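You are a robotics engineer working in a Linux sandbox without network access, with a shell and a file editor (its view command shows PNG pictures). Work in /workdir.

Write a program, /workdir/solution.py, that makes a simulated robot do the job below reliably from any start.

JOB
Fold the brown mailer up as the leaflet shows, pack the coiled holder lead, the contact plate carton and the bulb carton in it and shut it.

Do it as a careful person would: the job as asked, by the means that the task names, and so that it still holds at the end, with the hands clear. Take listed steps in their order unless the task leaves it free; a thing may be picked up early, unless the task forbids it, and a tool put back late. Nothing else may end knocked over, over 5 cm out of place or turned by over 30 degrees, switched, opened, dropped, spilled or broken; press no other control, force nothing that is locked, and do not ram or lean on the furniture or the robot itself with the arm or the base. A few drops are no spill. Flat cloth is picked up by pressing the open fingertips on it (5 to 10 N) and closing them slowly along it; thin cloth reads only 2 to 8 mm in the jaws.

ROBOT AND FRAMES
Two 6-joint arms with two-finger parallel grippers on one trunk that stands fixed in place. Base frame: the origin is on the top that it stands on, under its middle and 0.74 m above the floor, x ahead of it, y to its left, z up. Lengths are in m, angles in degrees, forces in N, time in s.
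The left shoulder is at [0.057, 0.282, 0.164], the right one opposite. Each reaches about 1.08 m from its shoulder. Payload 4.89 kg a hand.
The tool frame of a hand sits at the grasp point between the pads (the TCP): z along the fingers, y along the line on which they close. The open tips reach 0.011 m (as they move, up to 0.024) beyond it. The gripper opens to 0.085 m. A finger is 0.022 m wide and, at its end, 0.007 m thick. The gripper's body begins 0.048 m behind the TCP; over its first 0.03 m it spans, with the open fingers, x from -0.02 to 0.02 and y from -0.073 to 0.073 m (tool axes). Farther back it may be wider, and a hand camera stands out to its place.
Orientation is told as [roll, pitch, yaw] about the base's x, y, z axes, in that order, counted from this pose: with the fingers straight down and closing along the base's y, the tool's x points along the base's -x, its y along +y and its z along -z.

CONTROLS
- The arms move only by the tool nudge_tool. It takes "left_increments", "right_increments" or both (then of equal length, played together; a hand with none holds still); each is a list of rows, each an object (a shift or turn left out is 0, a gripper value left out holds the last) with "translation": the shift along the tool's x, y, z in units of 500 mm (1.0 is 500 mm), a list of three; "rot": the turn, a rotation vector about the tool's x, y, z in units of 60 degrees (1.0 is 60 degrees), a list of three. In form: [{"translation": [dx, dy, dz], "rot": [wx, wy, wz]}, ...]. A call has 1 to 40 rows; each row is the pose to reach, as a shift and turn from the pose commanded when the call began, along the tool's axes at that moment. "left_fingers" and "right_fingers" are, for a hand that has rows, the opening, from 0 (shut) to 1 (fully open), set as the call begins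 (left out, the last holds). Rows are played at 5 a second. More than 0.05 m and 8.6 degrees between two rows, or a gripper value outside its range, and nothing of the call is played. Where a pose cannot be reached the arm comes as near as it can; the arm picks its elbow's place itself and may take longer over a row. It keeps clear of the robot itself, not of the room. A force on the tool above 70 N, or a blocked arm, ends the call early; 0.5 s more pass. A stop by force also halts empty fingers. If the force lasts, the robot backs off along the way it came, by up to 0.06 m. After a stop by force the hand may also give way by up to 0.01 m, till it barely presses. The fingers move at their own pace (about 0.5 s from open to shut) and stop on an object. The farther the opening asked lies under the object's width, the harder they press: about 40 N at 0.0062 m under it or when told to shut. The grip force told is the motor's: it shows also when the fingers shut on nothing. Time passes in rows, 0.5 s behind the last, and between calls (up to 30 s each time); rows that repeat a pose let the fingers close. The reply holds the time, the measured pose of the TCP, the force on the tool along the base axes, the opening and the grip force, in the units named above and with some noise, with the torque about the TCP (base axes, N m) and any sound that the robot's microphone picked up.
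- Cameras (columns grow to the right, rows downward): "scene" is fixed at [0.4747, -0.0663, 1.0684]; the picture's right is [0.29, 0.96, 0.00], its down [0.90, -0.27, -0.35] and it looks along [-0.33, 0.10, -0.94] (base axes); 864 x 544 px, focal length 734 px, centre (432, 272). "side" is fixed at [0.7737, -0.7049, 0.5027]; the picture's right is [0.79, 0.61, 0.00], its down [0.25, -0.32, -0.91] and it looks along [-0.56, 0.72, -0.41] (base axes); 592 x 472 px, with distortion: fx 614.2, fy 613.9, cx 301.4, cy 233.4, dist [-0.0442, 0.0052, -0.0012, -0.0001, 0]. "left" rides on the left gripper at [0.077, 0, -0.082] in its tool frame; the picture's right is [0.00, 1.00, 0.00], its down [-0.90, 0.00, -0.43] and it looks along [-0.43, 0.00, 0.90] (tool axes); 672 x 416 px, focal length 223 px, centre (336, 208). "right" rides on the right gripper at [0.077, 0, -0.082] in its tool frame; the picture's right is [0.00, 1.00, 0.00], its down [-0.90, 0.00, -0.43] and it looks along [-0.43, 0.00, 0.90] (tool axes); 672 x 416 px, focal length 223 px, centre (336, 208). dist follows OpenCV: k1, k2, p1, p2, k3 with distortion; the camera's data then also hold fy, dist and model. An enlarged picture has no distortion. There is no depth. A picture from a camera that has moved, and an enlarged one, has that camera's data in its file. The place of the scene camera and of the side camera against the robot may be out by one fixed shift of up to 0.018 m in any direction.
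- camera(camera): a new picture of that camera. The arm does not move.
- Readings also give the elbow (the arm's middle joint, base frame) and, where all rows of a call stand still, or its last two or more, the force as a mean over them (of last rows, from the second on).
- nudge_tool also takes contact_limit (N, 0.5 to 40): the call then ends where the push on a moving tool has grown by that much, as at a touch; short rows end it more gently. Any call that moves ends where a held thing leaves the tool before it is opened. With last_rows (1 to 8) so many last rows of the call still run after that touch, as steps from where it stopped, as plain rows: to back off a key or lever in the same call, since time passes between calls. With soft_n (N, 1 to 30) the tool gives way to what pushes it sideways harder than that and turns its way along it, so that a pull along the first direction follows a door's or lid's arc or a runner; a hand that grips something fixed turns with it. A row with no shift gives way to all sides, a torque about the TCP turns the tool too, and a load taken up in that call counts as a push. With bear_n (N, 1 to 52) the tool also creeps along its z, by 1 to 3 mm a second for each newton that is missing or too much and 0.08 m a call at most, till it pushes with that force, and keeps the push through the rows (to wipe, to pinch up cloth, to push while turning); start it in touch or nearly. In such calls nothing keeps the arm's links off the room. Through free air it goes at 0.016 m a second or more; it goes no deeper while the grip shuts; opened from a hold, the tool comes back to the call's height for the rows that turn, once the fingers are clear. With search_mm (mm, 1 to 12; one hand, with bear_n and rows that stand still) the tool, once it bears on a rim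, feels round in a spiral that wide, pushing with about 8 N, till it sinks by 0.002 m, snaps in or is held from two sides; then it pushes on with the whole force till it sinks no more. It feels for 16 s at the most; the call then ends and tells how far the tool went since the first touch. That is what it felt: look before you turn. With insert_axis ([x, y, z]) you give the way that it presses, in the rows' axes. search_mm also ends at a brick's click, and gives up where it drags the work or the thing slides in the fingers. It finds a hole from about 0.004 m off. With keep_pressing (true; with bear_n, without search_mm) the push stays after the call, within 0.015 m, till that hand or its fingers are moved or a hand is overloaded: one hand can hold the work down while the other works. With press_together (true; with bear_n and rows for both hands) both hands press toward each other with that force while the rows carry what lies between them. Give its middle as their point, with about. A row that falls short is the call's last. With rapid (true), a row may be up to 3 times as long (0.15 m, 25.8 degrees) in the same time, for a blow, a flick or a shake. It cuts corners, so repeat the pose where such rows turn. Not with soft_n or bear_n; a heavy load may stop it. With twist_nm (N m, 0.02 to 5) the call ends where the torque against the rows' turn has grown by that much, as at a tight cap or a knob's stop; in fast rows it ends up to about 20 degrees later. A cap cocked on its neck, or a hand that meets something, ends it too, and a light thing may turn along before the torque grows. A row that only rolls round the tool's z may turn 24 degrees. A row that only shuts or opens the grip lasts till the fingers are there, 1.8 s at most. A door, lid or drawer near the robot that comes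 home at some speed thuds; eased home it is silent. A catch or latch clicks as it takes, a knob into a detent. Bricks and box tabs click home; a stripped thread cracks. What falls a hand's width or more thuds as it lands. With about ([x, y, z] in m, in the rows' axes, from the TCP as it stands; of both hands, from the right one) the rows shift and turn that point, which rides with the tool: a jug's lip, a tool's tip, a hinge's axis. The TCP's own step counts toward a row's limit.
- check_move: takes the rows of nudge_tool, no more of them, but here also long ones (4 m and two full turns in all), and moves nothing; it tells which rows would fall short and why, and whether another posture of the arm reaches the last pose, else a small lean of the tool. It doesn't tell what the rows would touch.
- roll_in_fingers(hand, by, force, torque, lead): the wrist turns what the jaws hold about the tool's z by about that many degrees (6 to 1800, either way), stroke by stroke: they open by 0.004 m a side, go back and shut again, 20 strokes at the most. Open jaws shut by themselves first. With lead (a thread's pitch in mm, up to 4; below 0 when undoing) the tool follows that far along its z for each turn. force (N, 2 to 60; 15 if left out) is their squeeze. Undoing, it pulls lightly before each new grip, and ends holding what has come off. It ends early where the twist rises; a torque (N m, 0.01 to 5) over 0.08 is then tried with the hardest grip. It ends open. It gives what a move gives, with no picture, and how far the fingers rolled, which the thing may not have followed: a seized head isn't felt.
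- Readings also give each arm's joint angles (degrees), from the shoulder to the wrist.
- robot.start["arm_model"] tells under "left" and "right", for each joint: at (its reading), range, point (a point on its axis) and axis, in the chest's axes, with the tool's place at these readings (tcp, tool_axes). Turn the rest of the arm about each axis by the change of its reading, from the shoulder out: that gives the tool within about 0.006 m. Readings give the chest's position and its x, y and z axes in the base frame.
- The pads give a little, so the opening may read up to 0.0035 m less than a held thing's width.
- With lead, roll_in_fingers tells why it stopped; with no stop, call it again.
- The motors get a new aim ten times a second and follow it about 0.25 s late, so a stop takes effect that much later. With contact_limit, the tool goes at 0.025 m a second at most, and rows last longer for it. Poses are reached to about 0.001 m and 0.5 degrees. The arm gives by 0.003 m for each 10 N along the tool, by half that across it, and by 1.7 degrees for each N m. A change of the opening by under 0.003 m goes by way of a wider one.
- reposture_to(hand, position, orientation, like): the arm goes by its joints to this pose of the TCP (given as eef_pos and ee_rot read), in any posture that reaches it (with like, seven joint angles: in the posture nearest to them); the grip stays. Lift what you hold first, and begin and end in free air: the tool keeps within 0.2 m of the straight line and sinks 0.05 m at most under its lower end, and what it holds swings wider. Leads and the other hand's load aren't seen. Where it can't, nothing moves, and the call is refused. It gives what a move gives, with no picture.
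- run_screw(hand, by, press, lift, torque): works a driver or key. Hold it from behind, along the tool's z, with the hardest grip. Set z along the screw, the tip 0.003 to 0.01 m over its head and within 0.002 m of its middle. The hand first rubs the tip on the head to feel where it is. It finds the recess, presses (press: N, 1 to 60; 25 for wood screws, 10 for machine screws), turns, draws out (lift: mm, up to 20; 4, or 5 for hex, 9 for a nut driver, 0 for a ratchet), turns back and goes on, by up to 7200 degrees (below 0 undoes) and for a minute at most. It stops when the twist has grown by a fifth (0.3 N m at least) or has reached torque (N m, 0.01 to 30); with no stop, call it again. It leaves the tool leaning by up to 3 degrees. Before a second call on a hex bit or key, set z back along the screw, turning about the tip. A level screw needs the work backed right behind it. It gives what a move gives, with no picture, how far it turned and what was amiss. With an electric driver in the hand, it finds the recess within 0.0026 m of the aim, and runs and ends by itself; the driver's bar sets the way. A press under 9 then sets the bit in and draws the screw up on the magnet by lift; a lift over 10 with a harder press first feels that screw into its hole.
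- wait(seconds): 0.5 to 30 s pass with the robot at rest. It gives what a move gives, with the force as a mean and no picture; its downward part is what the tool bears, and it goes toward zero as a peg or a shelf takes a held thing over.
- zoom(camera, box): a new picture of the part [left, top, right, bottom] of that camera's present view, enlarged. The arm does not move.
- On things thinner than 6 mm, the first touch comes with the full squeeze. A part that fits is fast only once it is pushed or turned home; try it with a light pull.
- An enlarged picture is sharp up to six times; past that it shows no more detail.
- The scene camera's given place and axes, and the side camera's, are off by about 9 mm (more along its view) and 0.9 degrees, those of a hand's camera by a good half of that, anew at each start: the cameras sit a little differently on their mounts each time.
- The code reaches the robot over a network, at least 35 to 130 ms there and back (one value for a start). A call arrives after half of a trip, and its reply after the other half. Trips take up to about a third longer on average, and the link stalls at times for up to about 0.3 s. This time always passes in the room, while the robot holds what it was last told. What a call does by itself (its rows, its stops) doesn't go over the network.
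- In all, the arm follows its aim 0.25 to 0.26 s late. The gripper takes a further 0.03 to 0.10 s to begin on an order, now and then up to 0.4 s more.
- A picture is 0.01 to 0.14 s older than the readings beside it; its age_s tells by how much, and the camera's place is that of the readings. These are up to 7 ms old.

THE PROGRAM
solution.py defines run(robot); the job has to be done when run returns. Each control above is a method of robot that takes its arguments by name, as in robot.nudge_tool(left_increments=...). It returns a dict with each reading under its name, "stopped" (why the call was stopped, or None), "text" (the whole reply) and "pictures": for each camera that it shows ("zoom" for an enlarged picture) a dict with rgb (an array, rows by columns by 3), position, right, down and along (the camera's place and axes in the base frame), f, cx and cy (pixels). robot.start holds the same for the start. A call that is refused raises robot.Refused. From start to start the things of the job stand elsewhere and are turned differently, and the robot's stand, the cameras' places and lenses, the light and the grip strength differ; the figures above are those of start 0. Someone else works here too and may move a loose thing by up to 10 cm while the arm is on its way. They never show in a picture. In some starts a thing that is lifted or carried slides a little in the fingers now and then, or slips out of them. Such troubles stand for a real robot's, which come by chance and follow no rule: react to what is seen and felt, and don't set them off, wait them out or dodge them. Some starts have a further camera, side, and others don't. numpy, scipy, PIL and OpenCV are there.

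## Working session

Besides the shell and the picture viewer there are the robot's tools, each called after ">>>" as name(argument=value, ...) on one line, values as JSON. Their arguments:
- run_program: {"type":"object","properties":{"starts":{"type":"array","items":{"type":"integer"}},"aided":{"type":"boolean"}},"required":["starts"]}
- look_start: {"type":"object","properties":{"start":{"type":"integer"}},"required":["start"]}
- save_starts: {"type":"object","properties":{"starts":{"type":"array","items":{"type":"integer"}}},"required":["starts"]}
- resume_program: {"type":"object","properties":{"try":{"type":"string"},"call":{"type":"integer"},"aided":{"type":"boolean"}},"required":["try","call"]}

Start 0 reads:
time_s: 0.0
left_eef_pos: [0.6642, 0.2732, 0.289]
left_ee_rot: [0.0, 0.0, 0.0]
left_force: [-0.7, 0.7, 0.3]
left_moment: [-0.01, 0.0, 0.0]
left_opening: 0.0852
left_grip_force: 0.1
left_joint angles: [1.2, 16.0, 0.0, 80.0, 96.1, 90.0, 1.2]
left_elbow: [0.177, 0.4125, 0.5721]
right_eef_pos: [0.5194, -0.2127, 0.2889]
right_ee_rot: [0.0, 0.0, 0.0]
right_force: [-0.4, 0.6, 0.8]
right_moment: [0.02, 0.0, 0.0]
right_opening: 0.0851
right_grip_force: 0.0
right_joint angles: [8.9, -0.3, 0.0, 98.8, 98.5, 90.0, 8.9]
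right_elbow: [0.0579, -0.4142, 0.5854]
chest position: [-0.0001, 0.0, 0.1639]
chest axes: [[1.0, 0.0, 0.0], [0.0, 1.0, 0.0], [0.0, 0.0, 1.0]]
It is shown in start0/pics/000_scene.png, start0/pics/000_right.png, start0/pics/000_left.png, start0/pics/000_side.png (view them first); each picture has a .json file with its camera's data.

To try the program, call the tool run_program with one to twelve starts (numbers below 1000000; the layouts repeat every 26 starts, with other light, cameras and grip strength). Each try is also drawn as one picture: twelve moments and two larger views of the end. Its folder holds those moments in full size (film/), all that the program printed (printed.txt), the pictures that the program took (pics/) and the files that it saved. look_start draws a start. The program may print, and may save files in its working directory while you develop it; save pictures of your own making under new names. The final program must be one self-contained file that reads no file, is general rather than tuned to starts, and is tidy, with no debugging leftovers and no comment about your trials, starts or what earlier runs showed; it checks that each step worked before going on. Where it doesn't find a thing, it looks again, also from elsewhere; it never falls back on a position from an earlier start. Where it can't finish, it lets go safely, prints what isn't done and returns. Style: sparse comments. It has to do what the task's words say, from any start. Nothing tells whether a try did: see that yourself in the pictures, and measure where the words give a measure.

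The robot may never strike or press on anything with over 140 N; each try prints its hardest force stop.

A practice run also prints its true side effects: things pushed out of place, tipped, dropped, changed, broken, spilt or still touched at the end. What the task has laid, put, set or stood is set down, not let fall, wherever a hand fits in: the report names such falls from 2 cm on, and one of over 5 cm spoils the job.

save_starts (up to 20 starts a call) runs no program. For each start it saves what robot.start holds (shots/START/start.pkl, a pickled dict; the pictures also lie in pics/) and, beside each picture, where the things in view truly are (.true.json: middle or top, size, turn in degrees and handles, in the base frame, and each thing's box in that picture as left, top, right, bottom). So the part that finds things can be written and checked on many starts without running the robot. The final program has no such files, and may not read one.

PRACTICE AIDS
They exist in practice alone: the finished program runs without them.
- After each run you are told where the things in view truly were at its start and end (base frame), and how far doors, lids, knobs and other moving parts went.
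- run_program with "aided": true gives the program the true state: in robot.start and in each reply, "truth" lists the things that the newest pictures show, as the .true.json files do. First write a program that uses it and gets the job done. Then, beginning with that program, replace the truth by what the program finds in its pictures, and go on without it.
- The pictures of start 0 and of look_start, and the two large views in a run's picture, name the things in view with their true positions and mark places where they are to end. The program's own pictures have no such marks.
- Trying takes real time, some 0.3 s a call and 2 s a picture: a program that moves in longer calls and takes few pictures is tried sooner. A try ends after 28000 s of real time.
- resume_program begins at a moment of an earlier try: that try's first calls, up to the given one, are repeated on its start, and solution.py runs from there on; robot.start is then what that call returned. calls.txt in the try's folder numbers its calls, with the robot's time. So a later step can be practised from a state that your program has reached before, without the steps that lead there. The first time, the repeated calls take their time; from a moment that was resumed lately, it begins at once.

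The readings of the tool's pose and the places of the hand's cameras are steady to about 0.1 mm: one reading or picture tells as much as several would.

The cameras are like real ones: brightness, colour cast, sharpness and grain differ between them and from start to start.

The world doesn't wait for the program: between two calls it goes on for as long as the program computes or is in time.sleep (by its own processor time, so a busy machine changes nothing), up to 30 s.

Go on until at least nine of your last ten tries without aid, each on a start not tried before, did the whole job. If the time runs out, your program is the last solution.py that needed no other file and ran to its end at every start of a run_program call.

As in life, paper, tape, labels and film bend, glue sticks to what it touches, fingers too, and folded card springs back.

```bash
cd /workdir; ls -laR . | head -50; cat start0/pics/*.json; nproc; free -g; python3 -V; pip list 2>/dev/null
```

```text
.:
total 16
drwxr-xr-x  4 agent agent 4096 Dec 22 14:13 .
drwxr-xr-x 22 root  root  4096 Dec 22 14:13 ..
drwxr-xr-x  2 agent agent 4096 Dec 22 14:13 pics
drwxr-xr-x  3 agent agent 4096 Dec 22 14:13 start0

./pics:
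total 8
drwxr-xr-x 2 agent agent 4096 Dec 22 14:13 .
drwxr-xr-x 4 agent agent 4096 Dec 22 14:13 ..

./start0:
total 12
drwxr-xr-x 3 agent agent 4096 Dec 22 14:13 .
drwxr-xr-x 4 agent agent 4096 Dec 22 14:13 ..
drwxr-xr-x 2 agent agent 4096 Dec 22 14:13 pics

./start0/pics:
total 1500
drwxr-xr-x 2 agent agent   4096 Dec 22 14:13 .
drwxr-xr-x 3 agent agent   4096 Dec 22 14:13 ..
-rw-r--r-- 1 agent agent    191 Jan  1  1970 000_left.json
-rw-r--r-- 1 agent agent 292834 Jan  1  1970 000_left.png
-rw-r--r-- 1 agent agent    191 Jan  1  1970 000_right.json
-rw-r--r-- 1 agent agent 290109 Jan  1  1970 000_right.png
-rw-r--r-- 1 agent agent    198 Jan  1  1970 000_scene.json
-rw-r--r-- 1 agent agent 579887 Jan  1  1970 000_scene.png
-rw-r--r-- 1 agent agent    278 Jan  1  1970 000_side.json
-rw-r--r-- 1 agent agent 340360 Jan  1  1970 000_side.png
{"position": [0.587, 0.2726, 0.3709], "right": [-0.0005, 1.0, 0.0], "down": [0.9029, 0.0004, 0.4298], "along": [0.4298, 0.0003, -0.9029], "f": 222.6, "cx": 336.0, "cy": 208.0, "age_s": 0.046}{"position": [0.4424, -0.2135, 0.3699], "right": [-0.0005, 1.0, 0.0], "down": [0.903, 0.0004, 0.4296], "along": [0.4296, 0.0003, -0.903], "f": 222.6, "cx": 336.0, "cy": 208.0, "age_s": 0.016}{"position": [0.4747, -0.0663, 1.0684], "right": [0.2912, 0.9567, 0.0], "down": [0.8975, -0.2732, -0.3463], "along": [-0.3313, 0.1009, -0.9381], "f": 734.0, "cx": 432.0, "cy": 272.0, "age_s": 0.023}{"position": [0.7737, -0.7049, 0.5027], "right": [0.7905, 0.6125, 0.0], "down": [0.2516, -0.3247, -0.9117], "along": [-0.5585, 0.7207, -0.4107], "f": 614.2, "cx": 301.4, "cy": 233.4, "fy": 613.9, "dist": [-0.0442, 0.0052, -0.0012, -0.0001, 0], "model": "radial", "age_s": 0.038}2
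               total        used        free      shared  buff/cache   available
Mem:               3           0           3           0           0           3
Swap:              0           0           0
Python 3.13.15
```

View /workdir/start0/pics/000_scene.png

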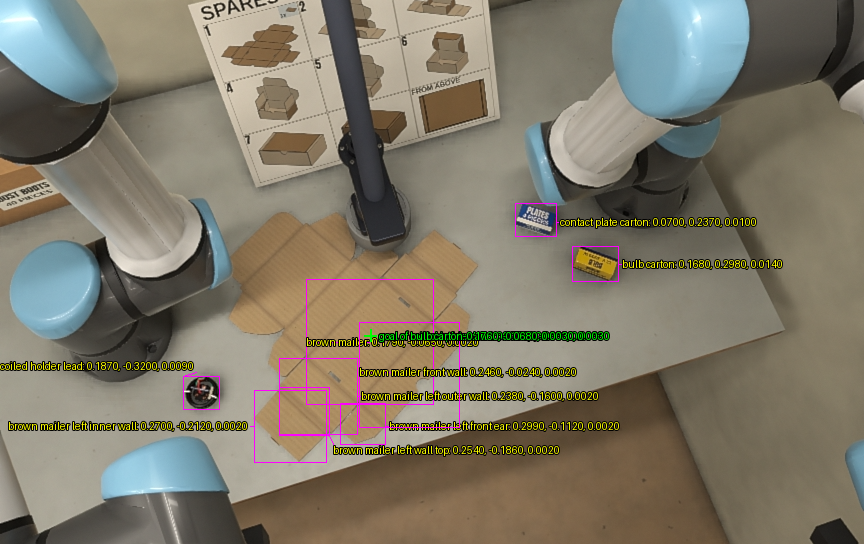

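View /workdir/start0/pics/000_side.png

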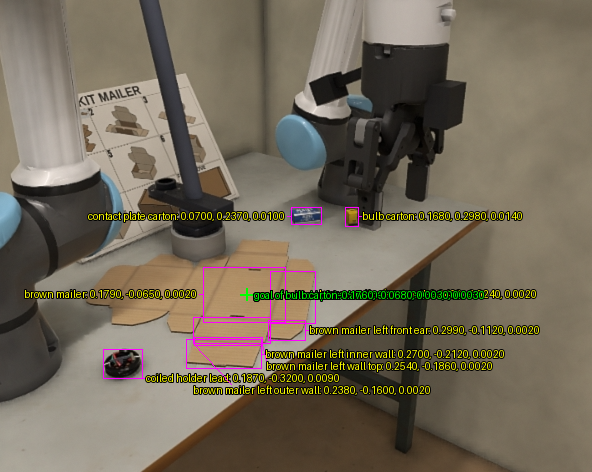

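View /workdir/start0/pics/000_left.png

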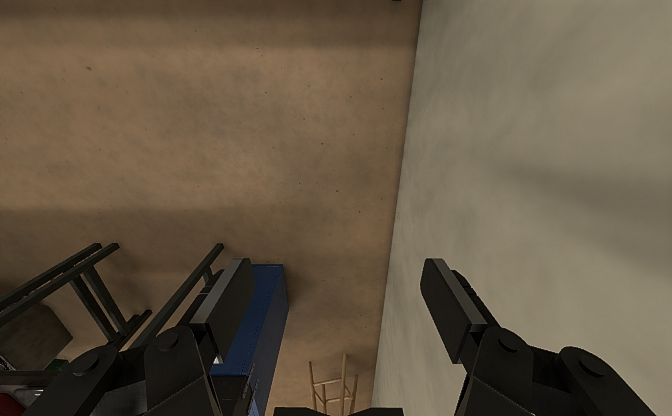

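View /workdir/start0/pics/000_right.png

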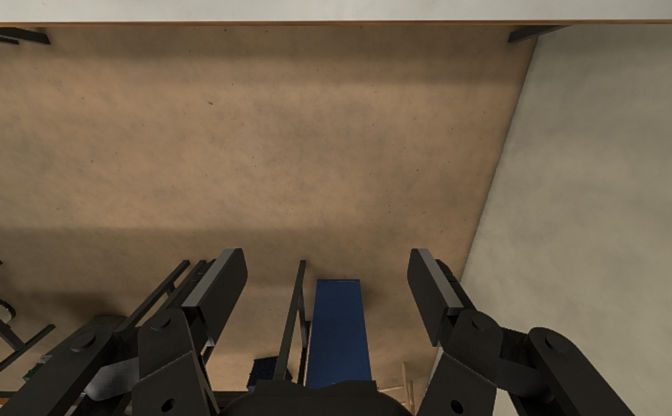

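>>> save_starts(starts=[0,1,2,3,4,5,6,7,8,9,10,11,12,13,14,15,16,17,18,19])

```text
shots/0: start.pkl, pics/000_scene.true.json, pics/000_right.true.json, pics/000_left.true.json, pics/000_side.true.json
shots/1: start.pkl, pics/000_scene.true.json, pics/000_right.true.json, pics/000_left.true.json, pics/000_side.true.json
shots/2: start.pkl, pics/000_scene.true.json, pics/000_right.true.json, pics/000_left.true.json, pics/000_side.true.json
shots/3: start.pkl, pics/000_scene.true.json, pics/000_right.true.json, pics/000_left.true.json, pics/000_side.true.json
shots/4: start.pkl, pics/000_scene.true.json, pics/000_right.true.json, pics/000_left.true.json, pics/000_side.true.json
shots/5: start.pkl, pics/000_scene.true.json, pics/000_right.true.json, pics/000_left.true.json, pics/000_side.true.json
shots/6: start.pkl, pics/000_scene.true.json, pics/000_right.true.json, pics/000_left.true.json, pics/000_side.true.json
shots/7: start.pkl, pics/000_scene.true.json, pics/000_right.true.json, pics/000_left.true.json, pics/000_side.true.json
shots/8: start.pkl, pics/000_scene.true.json, pics/000_right.true.json, pics/000_left.true.json, pics/000_side.true.json
shots/9: start.pkl, pics/000_scene.true.json, pics/000_right.true.json, pics/000_left.true.json, pics/000_side.true.json
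shots/10: start.pkl, pics/000_scene.true.json, pics/000_right.true.json, pics/000_left.true.json, pics/000_side.true.json
shots/11: start.pkl, pics/000_scene.true.json, pics/000_right.true.json, pics/000_left.true.json, pics/000_side.true.json
shots/12: start.pkl, pics/000_scene.true.json, pics/000_right.true.json, pics/000_left.true.json, pics/000_side.true.json
shots/13: start.pkl, pics/000_scene.true.json, pics/000_right.true.json, pics/000_left.true.json, pics/000_side.true.json
shots/14: start.pkl, pics/000_scene.true.json, pics/000_right.true.json, pics/000_left.true.json, pics/000_side.true.json
shots/15: start.pkl, pics/000_scene.true.json, pics/000_right.true.json, pics/000_left.true.json, pics/000_side.true.json
shots/16: start.pkl, pics/000_scene.true.json, pics/000_right.true.json, pics/000_left.true.json, pics/000_side.true.json
shots/17: start.pkl, pics/000_scene.true.json, pics/000_right.true.json, pics/000_left.true.json, pics/000_side.true.json
shots/18: start.pkl, pics/000_scene.true.json, pics/000_right.true.json, pics/000_left.true.json, pics/000_side.true.json
shots/19: start.pkl, pics/000_scene.true.json, pics/000_right.true.json, pics/000_left.true.json, pics/000_side.true.json
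```

>>> save_starts(starts=[20,21,22,23,24,25])

```text
shots/20: start.pkl, pics/000_scene.true.json, pics/000_right.true.json, pics/000_left.true.json, pics/000_side.true.json
shots/21: start.pkl, pics/000_scene.true.json, pics/000_right.true.json, pics/000_left.true.json, pics/000_side.true.json
shots/22: start.pkl, pics/000_scene.true.json, pics/000_right.true.json, pics/000_left.true.json, pics/000_side.true.json
shots/23: start.pkl, pics/000_scene.true.json, pics/000_right.true.json, pics/000_left.true.json, pics/000_side.true.json
shots/24: start.pkl, pics/000_scene.true.json, pics/000_right.true.json, pics/000_left.true.json, pics/000_side.true.json
shots/25: start.pkl, pics/000_scene.true.json, pics/000_right.true.json, pics/000_left.true.json, pics/000_side.true.json
```

```bash
cd /workdir; ls shots/0 shots/0/pics; cat shots/0/pics/000_scene.true.json; echo; python3 -c "
import pickle
d=pickle.load(open('shots/0/start.pkl','rb'))
for k,v in d.items():
    if k!='pictures': print(k,':',v)
print({k:list(v.keys()) for k,v in d['pictures'].items()})
"
```

```text
shots/0:
pics
start.pkl

shots/0/pics:
000_left.json
000_left.png
000_left.true.json
000_right.json
000_right.png
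000_right.true.json
000_scene.json
000_scene.png
000_scene.true.json
000_side.json
000_side.png
000_side.true.json
{"time_s": 0.0, "things": [{"name": "brown mailer", "centre": [0.179, -0.065, 0.002], "size": [0.166, 0.103, 0.003], "yaw": 122.0, "tilt": 0, "foot_top_z": [0.0, 0.003], "box": [306, 279, 433, 404]}, {"name": "coiled holder lead", "centre": [0.187, -0.32, 0.009], "size": [0.048, 0.047, 0.018], "yaw": 152.0, "tilt": 0, "foot_top_z": [0.0, 0.018], "box": [183, 376, 219, 409]}, {"name": "brown mailer inside", "top": [0.176, -0.068, 0.003], "size": [0.122, 0.076], "yaw": 122.0}, {"name": "contact plate carton", "centre": [0.07, 0.237, 0.01], "size": [0.056, 0.032, 0.02], "yaw": 53.0, "tilt": 0, "foot_top_z": [0.0, 0.02], "box": [515, 203, 556, 236]}, {"name": "bulb carton", "centre": [0.168, 0.298, 0.014], "size": [0.06, 0.028, 0.028], "yaw": -129.0, "tilt": 0, "foot_top_z": [0.0, 0.028], "box": [572, 246, 618, 281]}, {"name": "brown mailer left front ear", "centre": [0.299, -0.112, 0.002], "handles": [[0.305, -0.128, 0.002]], "moves": "turns", "axis": [-0.85, -0.52, 0.0], "pivot": [0.289, -0.092, 0.002], "now": -0.0, "shut_open": [90.0, 0.0], "box": [340, 403, 385, 444]}, {"name": "brown mailer left inner wall", "centre": [0.27, -0.212, 0.002], "handles": [[0.28, -0.228, 0.002]], "moves": "turns", "axis": [-0.85, -0.52, 0.0], "pivot": [0.256, -0.189, 0.002], "now": -0.0, "shut_open": [90.0, 0.0], "box": [254, 390, 326, 462]}, {"name": "brown mailer left wall top", "centre": [0.254, -0.186, 0.002], "moves": "turns", "axis": [-0.85, -0.52, 0.0], "pivot": [0.252, -0.183, 0.002], "now": -0.0, "shut_open": [90.0, 0.0], "box": [279, 387, 329, 435]}, {"name": "brown mailer left outer wall", "centre": [0.238, -0.16, 0.002], "moves": "turns", "axis": [-0.85, -0.52, 0.0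], "pivot": [0.223, -0.136, 0.002], "now": -0.0, "shut_open": [90.0, 0.0], "box": [279, 358, 357, 434]}, {"name": "brown mailer front wall", "centre": [0.246, -0.024, 0.002], "moves": "turns", "axis": [0.52, -0.85, 0.0], "pivot": [0.223, -0.038, 0.002], "now": 0.0, "shut_open": [90.0, 0.0], "box": [359, 322, 459, 427]}]}
stopped : None
text : time_s: 0.0
left_eef_pos: [0.6642, 0.2732, 0.289]
left_ee_rot: [0.0, 0.0, 0.0]
left_force: [-0.7, 0.7, 0.3]
left_moment: [-0.01, 0.0, 0.0]
left_opening: 0.0852
left_grip_force: 0.1
left_joint angles: [1.2, 16.0, 0.0, 80.0, 96.1, 90.0, 1.2]
left_elbow: [0.177, 0.4125, 0.5721]
right_eef_pos: [0.5194, -0.2127, 0.2889]
right_ee_rot: [0.0, 0.0, 0.0]
right_force: [-0.4, 0.6, 0.8]
right_moment: [0.02, 0.0, 0.0]
right_opening: 0.0851
right_grip_force: 0.0
right_joint angles: [8.9, -0.3, 0.0, 98.8, 98.5, 90.0, 8.9]
right_elbow: [0.0579, -0.4142, 0.5854]
chest position: [-0.0001, 0.0, 0.1639]
chest axes: [[1.0, 0.0, 0.0], [0.0, 1.0, 0.0], [0.0, 0.0, 1.0]]
time_s : 0.0
left_eef_pos : [0.6642, 0.2732, 0.289]
left_ee_rot : [0.0, 0.0, 0.0]
left_force : [-0.7, 0.7, 0.3]
left_moment : [-0.01, 0.0, 0.0]
left_opening : 0.0852
left_grip_force : 0.1
left_joint angles : [1.2, 16.0, 0.0, 80.0, 96.1, 90.0, 1.2]
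left_elbow : [0.177, 0.4125, 0.5721]
right_eef_pos : [0.5194, -0.2127, 0.2889]
right_ee_rot : [0.0, 0.0, 0.0]
right_force : [-0.4, 0.6, 0.8]
right_moment : [0.02, 0.0, 0.0]
right_opening : 0.0851
right_grip_force : 0.0
right_joint angles : [8.9, -0.3, 0.0, 98.8, 98.5, 90.0, 8.9]
right_elbow : [0.0579, -0.4142, 0.5854]
chest position : [-0.0001, 0.0, 0.1639]
chest axes : [[1.0, 0.0, 0.0], [0.0, 1.0, 0.0], [0.0, 0.0, 1.0]]
arm_model : {'left': {'at': [1.22, 16.04, 0.0, 80.02, 96.05, 90.0, 1.22], 'range': [[-170.0, 170.0], [-95.0, 112.0], [0.0, 0.0], [2.0, 164.0], [-66.0, 273.0], [-170.0, 170.0], [-175.0, 175.0]], 'point': [[0.06, 0.42, 0.0], [0.0571, 0.282, 0.0], [0.0571, 0.282, 0.0], [0.1772, 0.4105, 0.4085], [0.5669, 0.4022, 0.3672], [0.5642, 0.2752, 0.3672], [0.6642, 0.2731, 0.2672]], 'axis': [[0.0, 0.0, -1.0], [0.0213, 0.9998, 0.0], [0.0, 0.0, 0.0], [0.0213, 0.9998, 0.0], [-0.0213, -0.9998, 0.0], [0.9998, -0.0213, 0.0], [0.0, 0.0001, 1.0]], 'slides': [False, False, False, False, False, False, False], 'tcp': [0.6642, 0.2731, 0.1251], 'tool_axes': [[-1.0, 0.0, 0.0], [0.0, 1.0, -0.0001], [0.0, -0.0001, -1.0]]}, 'right': {'at': [8.87, -0.27, 0.0, 98.79, 98.52, 90.0, 8.87], 'range': [[-170.0, 170.0], [-95.0, 112.0], [0.0, 0.0], [2.0, 164.0], [-66.0, 273.0], [-170.0, 170.0], [-175.0, 175.0]], 'point': [[0.06, -0.42, 0.0], [0.0387, -0.2837, 0.0], [0.0387, -0.2837, 0.0], [0.057, -0.4134, 0.425], [0.44, -0.3536, 0.3669], [0.4204, -0.2281, 0.3669], [0.5192, -0.2127, 0.2669]], 'axis': [[0.0, 0.0, 1.0], [-0.1542, 0.988, 0.0], [0.0, 0.0, 0.0], [-0.1542, 0.988, 0.0], [0.1542, -0.988, 0.0], [-0.988, -0.1542, 0.0001], [-0.0001, 0.0, -1.0]], 'slides': [False, False, False, False, False, False, False], 'tcp': [0.5192, -0.2127, 0.1249], 'tool_axes': [[-1.0, 0.0, 0.0001], [0.0, 1.0, 0.0],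 [-0.0001, 0.0, -1.0]]}}
{'scene': ['position', 'right', 'down', 'along', 'f', 'cx', 'cy', 'age_s', 'rgb'], 'right': ['position', 'right', 'down', 'along', 'f', 'cx', 'cy', 'age_s', 'rgb'], 'left': ['position', 'right', 'down', 'along', 'f', 'cx', 'cy', 'age_s', 'rgb'], 'side': ['position', 'right', 'down', 'along', 'f', 'cx', 'cy', 'fy', 'dist', 'model', 'age_s', 'rgb']}
```

```bash
cd /workdir; cat > tools_starts.py <<'E'
import json,pickle,numpy as np,cv2
ims=[]
for s in range(26):
    d=pickle.load(open(f'shots/{s}/start.pkl','rb'))
    t=json.load(open(f'shots/{s}/pics/000_scene.true.json'))['things']
    print(s,list(d['pictures']),d['pictures']['scene']['position'],d['left_eef_pos'],d['right_eef_pos'],d['chest position'])
    for x in t:
        if 'size' in x: print('    ',x['name'],x.get('centre',x.get('top')),x['size'],x['yaw'])
    im=d['pictures']['scene']['rgb'][:,:,::-1].copy()
    cv2.putText(im,str(s),(10,40),0,1.3,(0,0,255),3)
    ims.append(cv2.resize(im,(648,408),interpolation=cv2.INTER_AREA))
while len(ims)%9: ims.append(ims[0]*0)
for k in range(3):
    cv2.imwrite(f'/tmp/m{k}.png',np.vstack([np.hstack(ims[k*9+r*3:k*9+r*3+3]) for r in range(3)]))
E
python3 tools_starts.py
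```

```text
0 ['scene', 'right', 'left', 'side'] [ 0.4747 -0.0663  1.0684] [0.6642, 0.2732, 0.289] [0.5194, -0.2127, 0.2889] [-0.0001, 0.0, 0.1639]
     brown mailer [0.179, -0.065, 0.002] [0.166, 0.103, 0.003] 122.0
     coiled holder lead [0.187, -0.32, 0.009] [0.048, 0.047, 0.018] 152.0
     brown mailer inside [0.176, -0.068, 0.003] [0.122, 0.076] 122.0
     contact plate carton [0.07, 0.237, 0.01] [0.056, 0.032, 0.02] 53.0
     bulb carton [0.168, 0.298, 0.014] [0.06, 0.028, 0.028] -129.0
1 ['scene', 'right', 'left', 'side'] [ 0.454  -0.0128  1.0954] [0.6373, 0.2872, 0.2839] [0.5864, -0.1334, 0.2427] [0.0001, 0.0001, 0.1639]
     brown mailer [0.17, -0.016, 0.002] [0.166, 0.103, 0.003] 74.0
     coiled holder lead [0.194, -0.362, 0.009] [0.048, 0.047, 0.018] 33.0
     brown mailer inside [0.166, -0.015, 0.003] [0.122, 0.076] 74.0
     contact plate carton [0.072, 0.267, 0.01] [0.056, 0.032, 0.02] 50.0
     bulb carton [0.176, 0.249, 0.014] [0.06, 0.028, 0.028] 115.0
2 ['scene', 'right', 'left', 'side'] [0.3521 0.0605 1.0161] [0.4301, 0.3601, 0.3414] [0.5591, -0.0476, 0.2835] [-0.0, -0.0001, 0.164]
     brown mailer [0.246, 0.024, 0.002] [0.166, 0.103, 0.003] 98.0
     coiled holder lead [0.192, -0.298, 0.009] [0.048, 0.047, 0.018] -116.0
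     brown mailer inside [0.242, 0.023, 0.003] [0.122, 0.076] 98.0
     contact plate carton [0.249, 0.278, 0.01] [0.056, 0.032, 0.02] 173.0
     bulb carton [0.107, 0.242, 0.014] [0.06, 0.028, 0.028] -30.0
3 ['scene', 'right', 'left', 'side'] [ 4.803e-01 -5.000e-04  9.643e-01] [0.3142, 0.4648, 0.3199] [0.561, 0.0127, 0.3045] [-0.0, 0.0002, 0.1638]
     brown mailer [0.197, 0.097, 0.002] [0.166, 0.103, 0.003] 111.0
     coiled holder lead [0.021, -0.194, 0.009] [0.048, 0.047, 0.018] -16.0
     brown mailer inside [0.193, 0.096, 0.003] [0.122, 0.076] 111.0
     contact plate carton [0.019, 0.272, 0.01] [0.056, 0.032, 0.02] -164.0
     bulb carton [0.187, 0.359, 0.014] [0.06, 0.028, 0.028] -138.0
4 ['scene', 'right', 'left', 'side'] [ 0.3829 -0.057   0.9992] [0.5464, 0.128, 0.323] [0.5296, -0.2774, 0.2356] [0.0001, -0.0001, 0.164]
     brown mailer [0.259, -0.023, 0.002] [0.166, 0.103, 0.003] 94.0
     coiled holder lead [0.03, -0.291, 0.009] [0.048, 0.047, 0.018] 111.0
     brown mailer inside [0.255, -0.023, 0.003] [0.122, 0.076] 94.0
     contact plate carton [0.097, 0.138, 0.01] [0.056, 0.032, 0.02] 83.0
     bulb carton [0.023, 0.099, 0.014] [0.06, 0.028, 0.028] 46.0
5 ['scene', 'right', 'left', 'side'] [0.3588 0.1301 0.9843] [0.5419, 0.1457, 0.3389] [0.5891, -0.2666, 0.2557] [0.0001, 0.0, 0.1641]
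     brown mailer [0.242, -0.051, 0.002] [0.166, 0.103, 0.003] 62.0
     coiled holder lead [0.259, -0.324, 0.009] [0.048, 0.047, 0.018] 60.0
     brown mailer inside [0.239, -0.049, 0.003] [0.122, 0.076] 62.0
     contact plate carton [0.009, 0.147, 0.01] [0.056, 0.032, 0.02] -115.0
     bulb carton [0.169, 0.234, 0.014] [0.06, 0.028, 0.028] -176.0
6 ['scene', 'right', 'left', 'side'] [0.4227 0.0354 1.0773] [0.5884, 0.4215, 0.24] [0.5453, -0.1327, 0.2609] [-0.0, 0.0, 0.1639]
     brown mailer [0.195, -0.016, 0.002] [0.166, 0.103, 0.003] 119.0
     coiled holder lead [0.074, -0.258, 0.009] [0.048, 0.047, 0.018] 42.0
     brown mailer inside [0.192, -0.018, 0.003] [0.122, 0.076] 119.0
     contact plate carton [0.212, 0.272, 0.01] [0.056, 0.032, 0.02] 13.0
     bulb carton [-0.003, 0.142, 0.014] [0.06, 0.028, 0.028] -106.0
7 ['scene', 'right', 'left', 'side'] [0.4099 0.0478 1.1112] [0.3712, 0.4209, 0.2333] [0.6535, -0.2819, 0.2337] [-0.0002, -0.0001, 0.1639]
     brown mailer [0.157, 0.05, 0.002] [0.166, 0.103, 0.003] 123.0
     coiled holder lead [0.204, -0.221, 0.009] [0.048, 0.047, 0.018] 160.0
     brown mailer inside [0.154, 0.048, 0.003] [0.122, 0.076] 123.0
     contact plate carton [0.258, 0.231, 0.01] [0.056, 0.032, 0.02] -82.0
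     bulb carton [0.103, 0.306, 0.014] [0.06, 0.028, 0.028] -99.0
8 ['scene', 'right', 'left', 'side'] [0.589  0.1294 1.0632] [0.6057, 0.4017, 0.3284] [0.5831, -0.1523, 0.2832] [0.0001, 0.0001, 0.164]
     brown mailer [0.217, -0.008, 0.002] [0.166, 0.103, 0.003] 94.0
     coiled holder lead [0.235, -0.31, 0.009] [0.048, 0.047, 0.018] 139.0
     brown mailer inside [0.213, -0.008, 0.003] [0.122, 0.076] 94.0
     contact plate carton [0.072, 0.213, 0.01] [0.056, 0.032, 0.02] 41.0
     bulb carton [0.227, 0.257, 0.014] [0.06, 0.028, 0.028] 71.0
9 ['scene', 'right', 'left', 'side'] [0.4606 0.0688 1.0476] [0.54, 0.3247, 0.3387] [0.5454, -0.1312, 0.2671] [0.0001, 0.0, 0.1642]
     brown mailer [0.158, -0.027, 0.002] [0.166, 0.103, 0.003] 79.0
     coiled holder lead [0.014, -0.274, 0.009] [0.048, 0.047, 0.018] -178.0
     brown mailer inside [0.154, -0.027, 0.003] [0.122, 0.076] 79.0
     contact plate carton [0.22, 0.241, 0.01] [0.056, 0.032, 0.02] -70.0
     bulb carton [0.122, 0.244, 0.014] [0.06, 0.028, 0.028] -101.0
10 ['scene', 'right', 'left', 'side'] [ 0.5611 -0.127   1.0443] [0.5101, 0.2336, 0.307] [0.6587, -0.3479, 0.2552] [-0.0001, -0.0001, 0.1642]
     brown mailer [0.199, -0.047, 0.002] [0.166, 0.103, 0.003] 126.0
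     coiled holder lead [0.17, -0.282, 0.009] [0.048, 0.047, 0.018] 52.0
     brown mailer inside [0.195, -0.049, 0.003] [0.122, 0.076] 126.0
     contact plate carton [0.25, 0.259, 0.01] [0.056, 0.032, 0.02] 82.0
     bulb carton [0.256, 0.163, 0.014] [0.06, 0.028, 0.028] -53.0
11 ['scene', 'right', 'left', 'side'] [0.4437 0.2978 1.0368] [0.608, 0.3771, 0.2333] [0.6063, -0.1678, 0.2953] [0.0, -0.0, 0.1638]
     brown mailer [0.183, -0.003, 0.002] [0.166, 0.103, 0.003] 101.0
     coiled holder lead [0.233, -0.263, 0.009] [0.048, 0.047, 0.018] -46.0
     brown mailer inside [0.179, -0.004, 0.003] [0.122, 0.076] 101.0
     contact plate carton [0.264, 0.269, 0.01] [0.056, 0.032, 0.02] 152.0
     bulb carton [0.279, 0.168, 0.014] [0.06, 0.028, 0.028] 156.0
12 ['scene', 'right', 'left', 'side'] [0.4965 0.0381 1.0558] [0.5915, 0.3834, 0.3131] [0.557, -0.068, 0.2495] [-0.0001, -0.0, 0.1641]
     brown mailer [0.159, -0.015, 0.002] [0.166, 0.103, 0.003] 96.0
     coiled holder lead [0.273, -0.226, 0.009] [0.048, 0.047, 0.018] -159.0
     brown mailer inside [0.155, -0.016, 0.003] [0.122, 0.076] 96.0
     contact plate carton [0.157, 0.271, 0.01] [0.056, 0.032, 0.02] -76.0
     bulb carton [0.073, 0.25, 0.014] [0.06, 0.028, 0.028] 2.0
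13 ['scene', 'right', 'left', 'side'] [0.2882 0.0372 1.0489] [0.4978, 0.3639, 0.2358] [0.5271, -0.1916, 0.3109] [0.0, 0.0, 0.164]
     brown mailer [0.157, -0.02, 0.002] [0.166, 0.103, 0.003] 109.0
     coiled holder lead [0.136, -0.281, 0.009] [0.048, 0.047, 0.018] 105.0
     brown mailer inside [0.153, -0.022, 0.003] [0.122, 0.076] 109.0
     contact plate carton [0.032, 0.294, 0.01] [0.056, 0.032, 0.02] 9.0
     bulb carton [0.254, 0.176, 0.014] [0.06, 0.028, 0.028] -143.0
14 ['scene', 'right', 'left', 'side'] [0.4596 0.0095 1.0398] [0.57, 0.3194, 0.2999] [0.5527, -0.0971, 0.315] [-0.0001, 0.0001, 0.1641]
     brown mailer [0.237, -0.002, 0.002] [0.166, 0.103, 0.003] 117.0
     coiled holder lead [0.094, -0.273, 0.009] [0.048, 0.047, 0.018] 113.0
     brown mailer inside [0.233, -0.004, 0.003] [0.122, 0.076] 117.0
     contact plate carton [0.098, 0.234, 0.01] [0.056, 0.032, 0.02] -46.0
     bulb carton [0.261, 0.217, 0.014] [0.06, 0.028, 0.028] -17.0
15 ['scene', 'right', 'left', 'side'] [0.3023 0.081  1.0952] [0.6054, 0.3394, 0.3133] [0.6038, -0.1502, 0.255] [-0.0001, -0.0001, 0.1642]
     brown mailer [0.156, -0.044, 0.002] [0.166, 0.103, 0.003] 91.0
     coiled holder lead [0.052, -0.224, 0.009] [0.048, 0.047, 0.018] -12.0
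     brown mailer inside [0.152, -0.044, 0.003] [0.122, 0.076] 91.0
     contact plate carton [0.056, 0.295, 0.01] [0.056, 0.032, 0.02] -37.0
     bulb carton [0.212, 0.228, 0.014] [0.06, 0.028, 0.028] 180.0
16 ['scene', 'right', 'left', 'side'] [0.5168 0.0241 1.018 ] [0.5826, 0.2156, 0.2599] [0.5686, -0.3118, 0.3412] [-0.0002, -0.0, 0.164]
     brown mailer [0.157, -0.097, 0.002] [0.166, 0.103, 0.003] 67.0
     coiled holder lead [0.29, -0.326, 0.009] [0.048, 0.047, 0.018] -149.0
     brown mailer inside [0.154, -0.095, 0.003] [0.122, 0.076] 67.0
     contact plate carton [0.094, 0.285, 0.01] [0.056, 0.032, 0.02] -87.0
     bulb carton [0.112, 0.203, 0.014] [0.06, 0.028, 0.028] -55.0
17 ['scene', 'right', 'left', 'side'] [0.4191 0.129  1.1213] [0.6558, 0.4157, 0.2395] [0.5535, -0.0903, 0.2964] [0.0, -0.0001, 0.164]
     brown mailer [0.236, 0.009, 0.002] [0.166, 0.103, 0.003] 81.0
     coiled holder lead [0.071, -0.294, 0.009] [0.048, 0.047, 0.018] -32.0
     brown mailer inside [0.233, 0.009, 0.003] [0.122, 0.076] 81.0
     contact plate carton [-0.006, 0.239, 0.01] [0.056, 0.032, 0.02] -70.0
     bulb carton [0.228, 0.289, 0.014] [0.06, 0.028, 0.028] 49.0
18 ['scene', 'right', 'left', 'side'] [-0.104   0.2785  1.3474] [0.3334, 0.4513, 0.31] [0.3832, 0.0645, 0.3338] [-0.0001, -0.0001, 0.164]
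     brown mailer [0.15, 0.033, 0.002] [0.166, 0.103, 0.003] 121.0
     coiled holder lead [0.054, -0.284, 0.009] [0.048, 0.047, 0.018] -71.0
     brown mailer inside [0.147, 0.031, 0.003] [0.122, 0.076] 121.0
     contact plate carton [0.028, 0.292, 0.01] [0.056, 0.032, 0.02] -122.0
     bulb carton [0.224, 0.384, 0.014] [0.06, 0.028, 0.028] -107.0
19 ['scene', 'right', 'left', 'side'] [ 0.394  -0.1029  1.0904] [0.5539, 0.3186, 0.3039] [0.5298, -0.1845, 0.2986] [0.0, 0.0001, 0.1639]
     brown mailer [0.154, -0.021, 0.002] [0.166, 0.103, 0.003] 98.0
     coiled holder lead [0.28, -0.42, 0.009] [0.048, 0.047, 0.018] 103.0
     brown mailer inside [0.15, -0.022, 0.003] [0.122, 0.076] 98.0
     contact plate carton [0.186, 0.32, 0.01] [0.056, 0.032, 0.02] -48.0
     bulb carton [0.148, 0.235, 0.014] [0.06, 0.028, 0.028] -94.0
20 ['scene', 'right', 'left', 'side'] [0.5377 0.0704 0.9936] [0.4806, 0.4338, 0.2796] [0.5585, -0.0541, 0.2496] [0.0001, -0.0001, 0.164]
     brown mailer [0.15, 0.029, 0.002] [0.166, 0.103, 0.003] 104.0
     coiled holder lead [0.234, -0.251, 0.009] [0.048, 0.047, 0.018] -91.0
     brown mailer inside [0.146, 0.028, 0.003] [0.122, 0.076] 104.0
     contact plate carton [0.033, 0.265, 0.01] [0.056, 0.032, 0.02] -37.0
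     bulb carton [0.227, 0.288, 0.014] [0.06, 0.028, 0.028] 102.0
21 ['scene', 'right', 'left', 'side'] [ 0.3073 -0.0051  1.0614] [0.5099, 0.3989, 0.2335] [0.5473, -0.124, 0.2744] [-0.0, -0.0001, 0.164]
     brown mailer [0.221, 0.004, 0.002] [0.166, 0.103, 0.003] 120.0
     coiled holder lead [0.213, -0.301, 0.009] [0.048, 0.047, 0.018] -172.0
     brown mailer inside [0.217, 0.002, 0.003] [0.122, 0.076] 120.0
     contact plate carton [0.169, 0.25, 0.01] [0.056, 0.032, 0.02] 167.0
     bulb carton [0.069, 0.242, 0.014] [0.06, 0.028, 0.028] 91.0
22 ['scene', 'right', 'left', 'side'] [0.3289 0.0174 1.0587] [0.5384, 0.1583, 0.3133] [0.6248, -0.2895, 0.2426] [0.0, -0.0002, 0.1642]
     brown mailer [0.201, -0.084, 0.002] [0.166, 0.103, 0.003] 101.0
     coiled holder lead [0.125, -0.301, 0.009] [0.048, 0.047, 0.018] 155.0
     brown mailer inside [0.197, -0.085, 0.003] [0.122, 0.076] 101.0
     contact plate carton [0.227, 0.169, 0.01] [0.056, 0.032, 0.02] -138.0
     bulb carton [0.234, 0.3, 0.014] [0.06, 0.028, 0.028] 88.0
23 ['scene', 'right', 'left', 'side'] [0.5814 0.3143 1.3803] [0.5559, 0.4792, 0.2828] [0.6236, -0.0718, 0.2502] [0.0001, -0.0, 0.1641]
     brown mailer [0.159, 0.049, 0.002] [0.166, 0.103, 0.003] 103.0
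     coiled holder lead [0.208, -0.242, 0.009] [0.048, 0.047, 0.018] -147.0
     brown mailer inside [0.155, 0.048, 0.003] [0.122, 0.076] 103.0
     contact plate carton [0.257, 0.25, 0.01] [0.056, 0.032, 0.02] -169.0
     bulb carton [0.291, 0.165, 0.014] [0.06, 0.028, 0.028] 73.0
24 ['scene', 'right', 'left', 'side'] [0.4549 0.0153 1.0212] [0.4944, 0.3729, 0.2405] [0.5406, -0.15, 0.2504] [0.0, -0.0002, 0.164]
     brown mailer [0.264, 0.007, 0.002] [0.166, 0.103, 0.003] 84.0
     coiled holder lead [0.217, -0.301, 0.009] [0.048, 0.047, 0.018] -18.0
     brown mailer inside [0.26, 0.007, 0.003] [0.122, 0.076] 84.0
     contact plate carton [0.139, 0.259, 0.01] [0.056, 0.032, 0.02] 116.0
     bulb carton [0.217, 0.304, 0.014] [0.06, 0.028, 0.028] 92.0
25 ['scene', 'right', 'left', 'side'] [ 0.3903 -0.0137  1.0361] [0.3797, 0.4132, 0.2448] [0.5608, -0.0157, 0.2329] [0.0, -0.0002, 0.1638]
     brown mailer [0.216, 0.016, 0.002] [0.166, 0.103, 0.003] 118.0
     coiled holder lead [0.135, -0.259, 0.009] [0.048, 0.047, 0.018] -11.0
     brown mailer inside [0.212, 0.014, 0.003] [0.122, 0.076] 118.0
     contact plate carton [0.197, 0.331, 0.01] [0.056, 0.032, 0.02] -115.0
     bulb carton [0.11, 0.294, 0.014] [0.06, 0.028, 0.028] -45.0
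```

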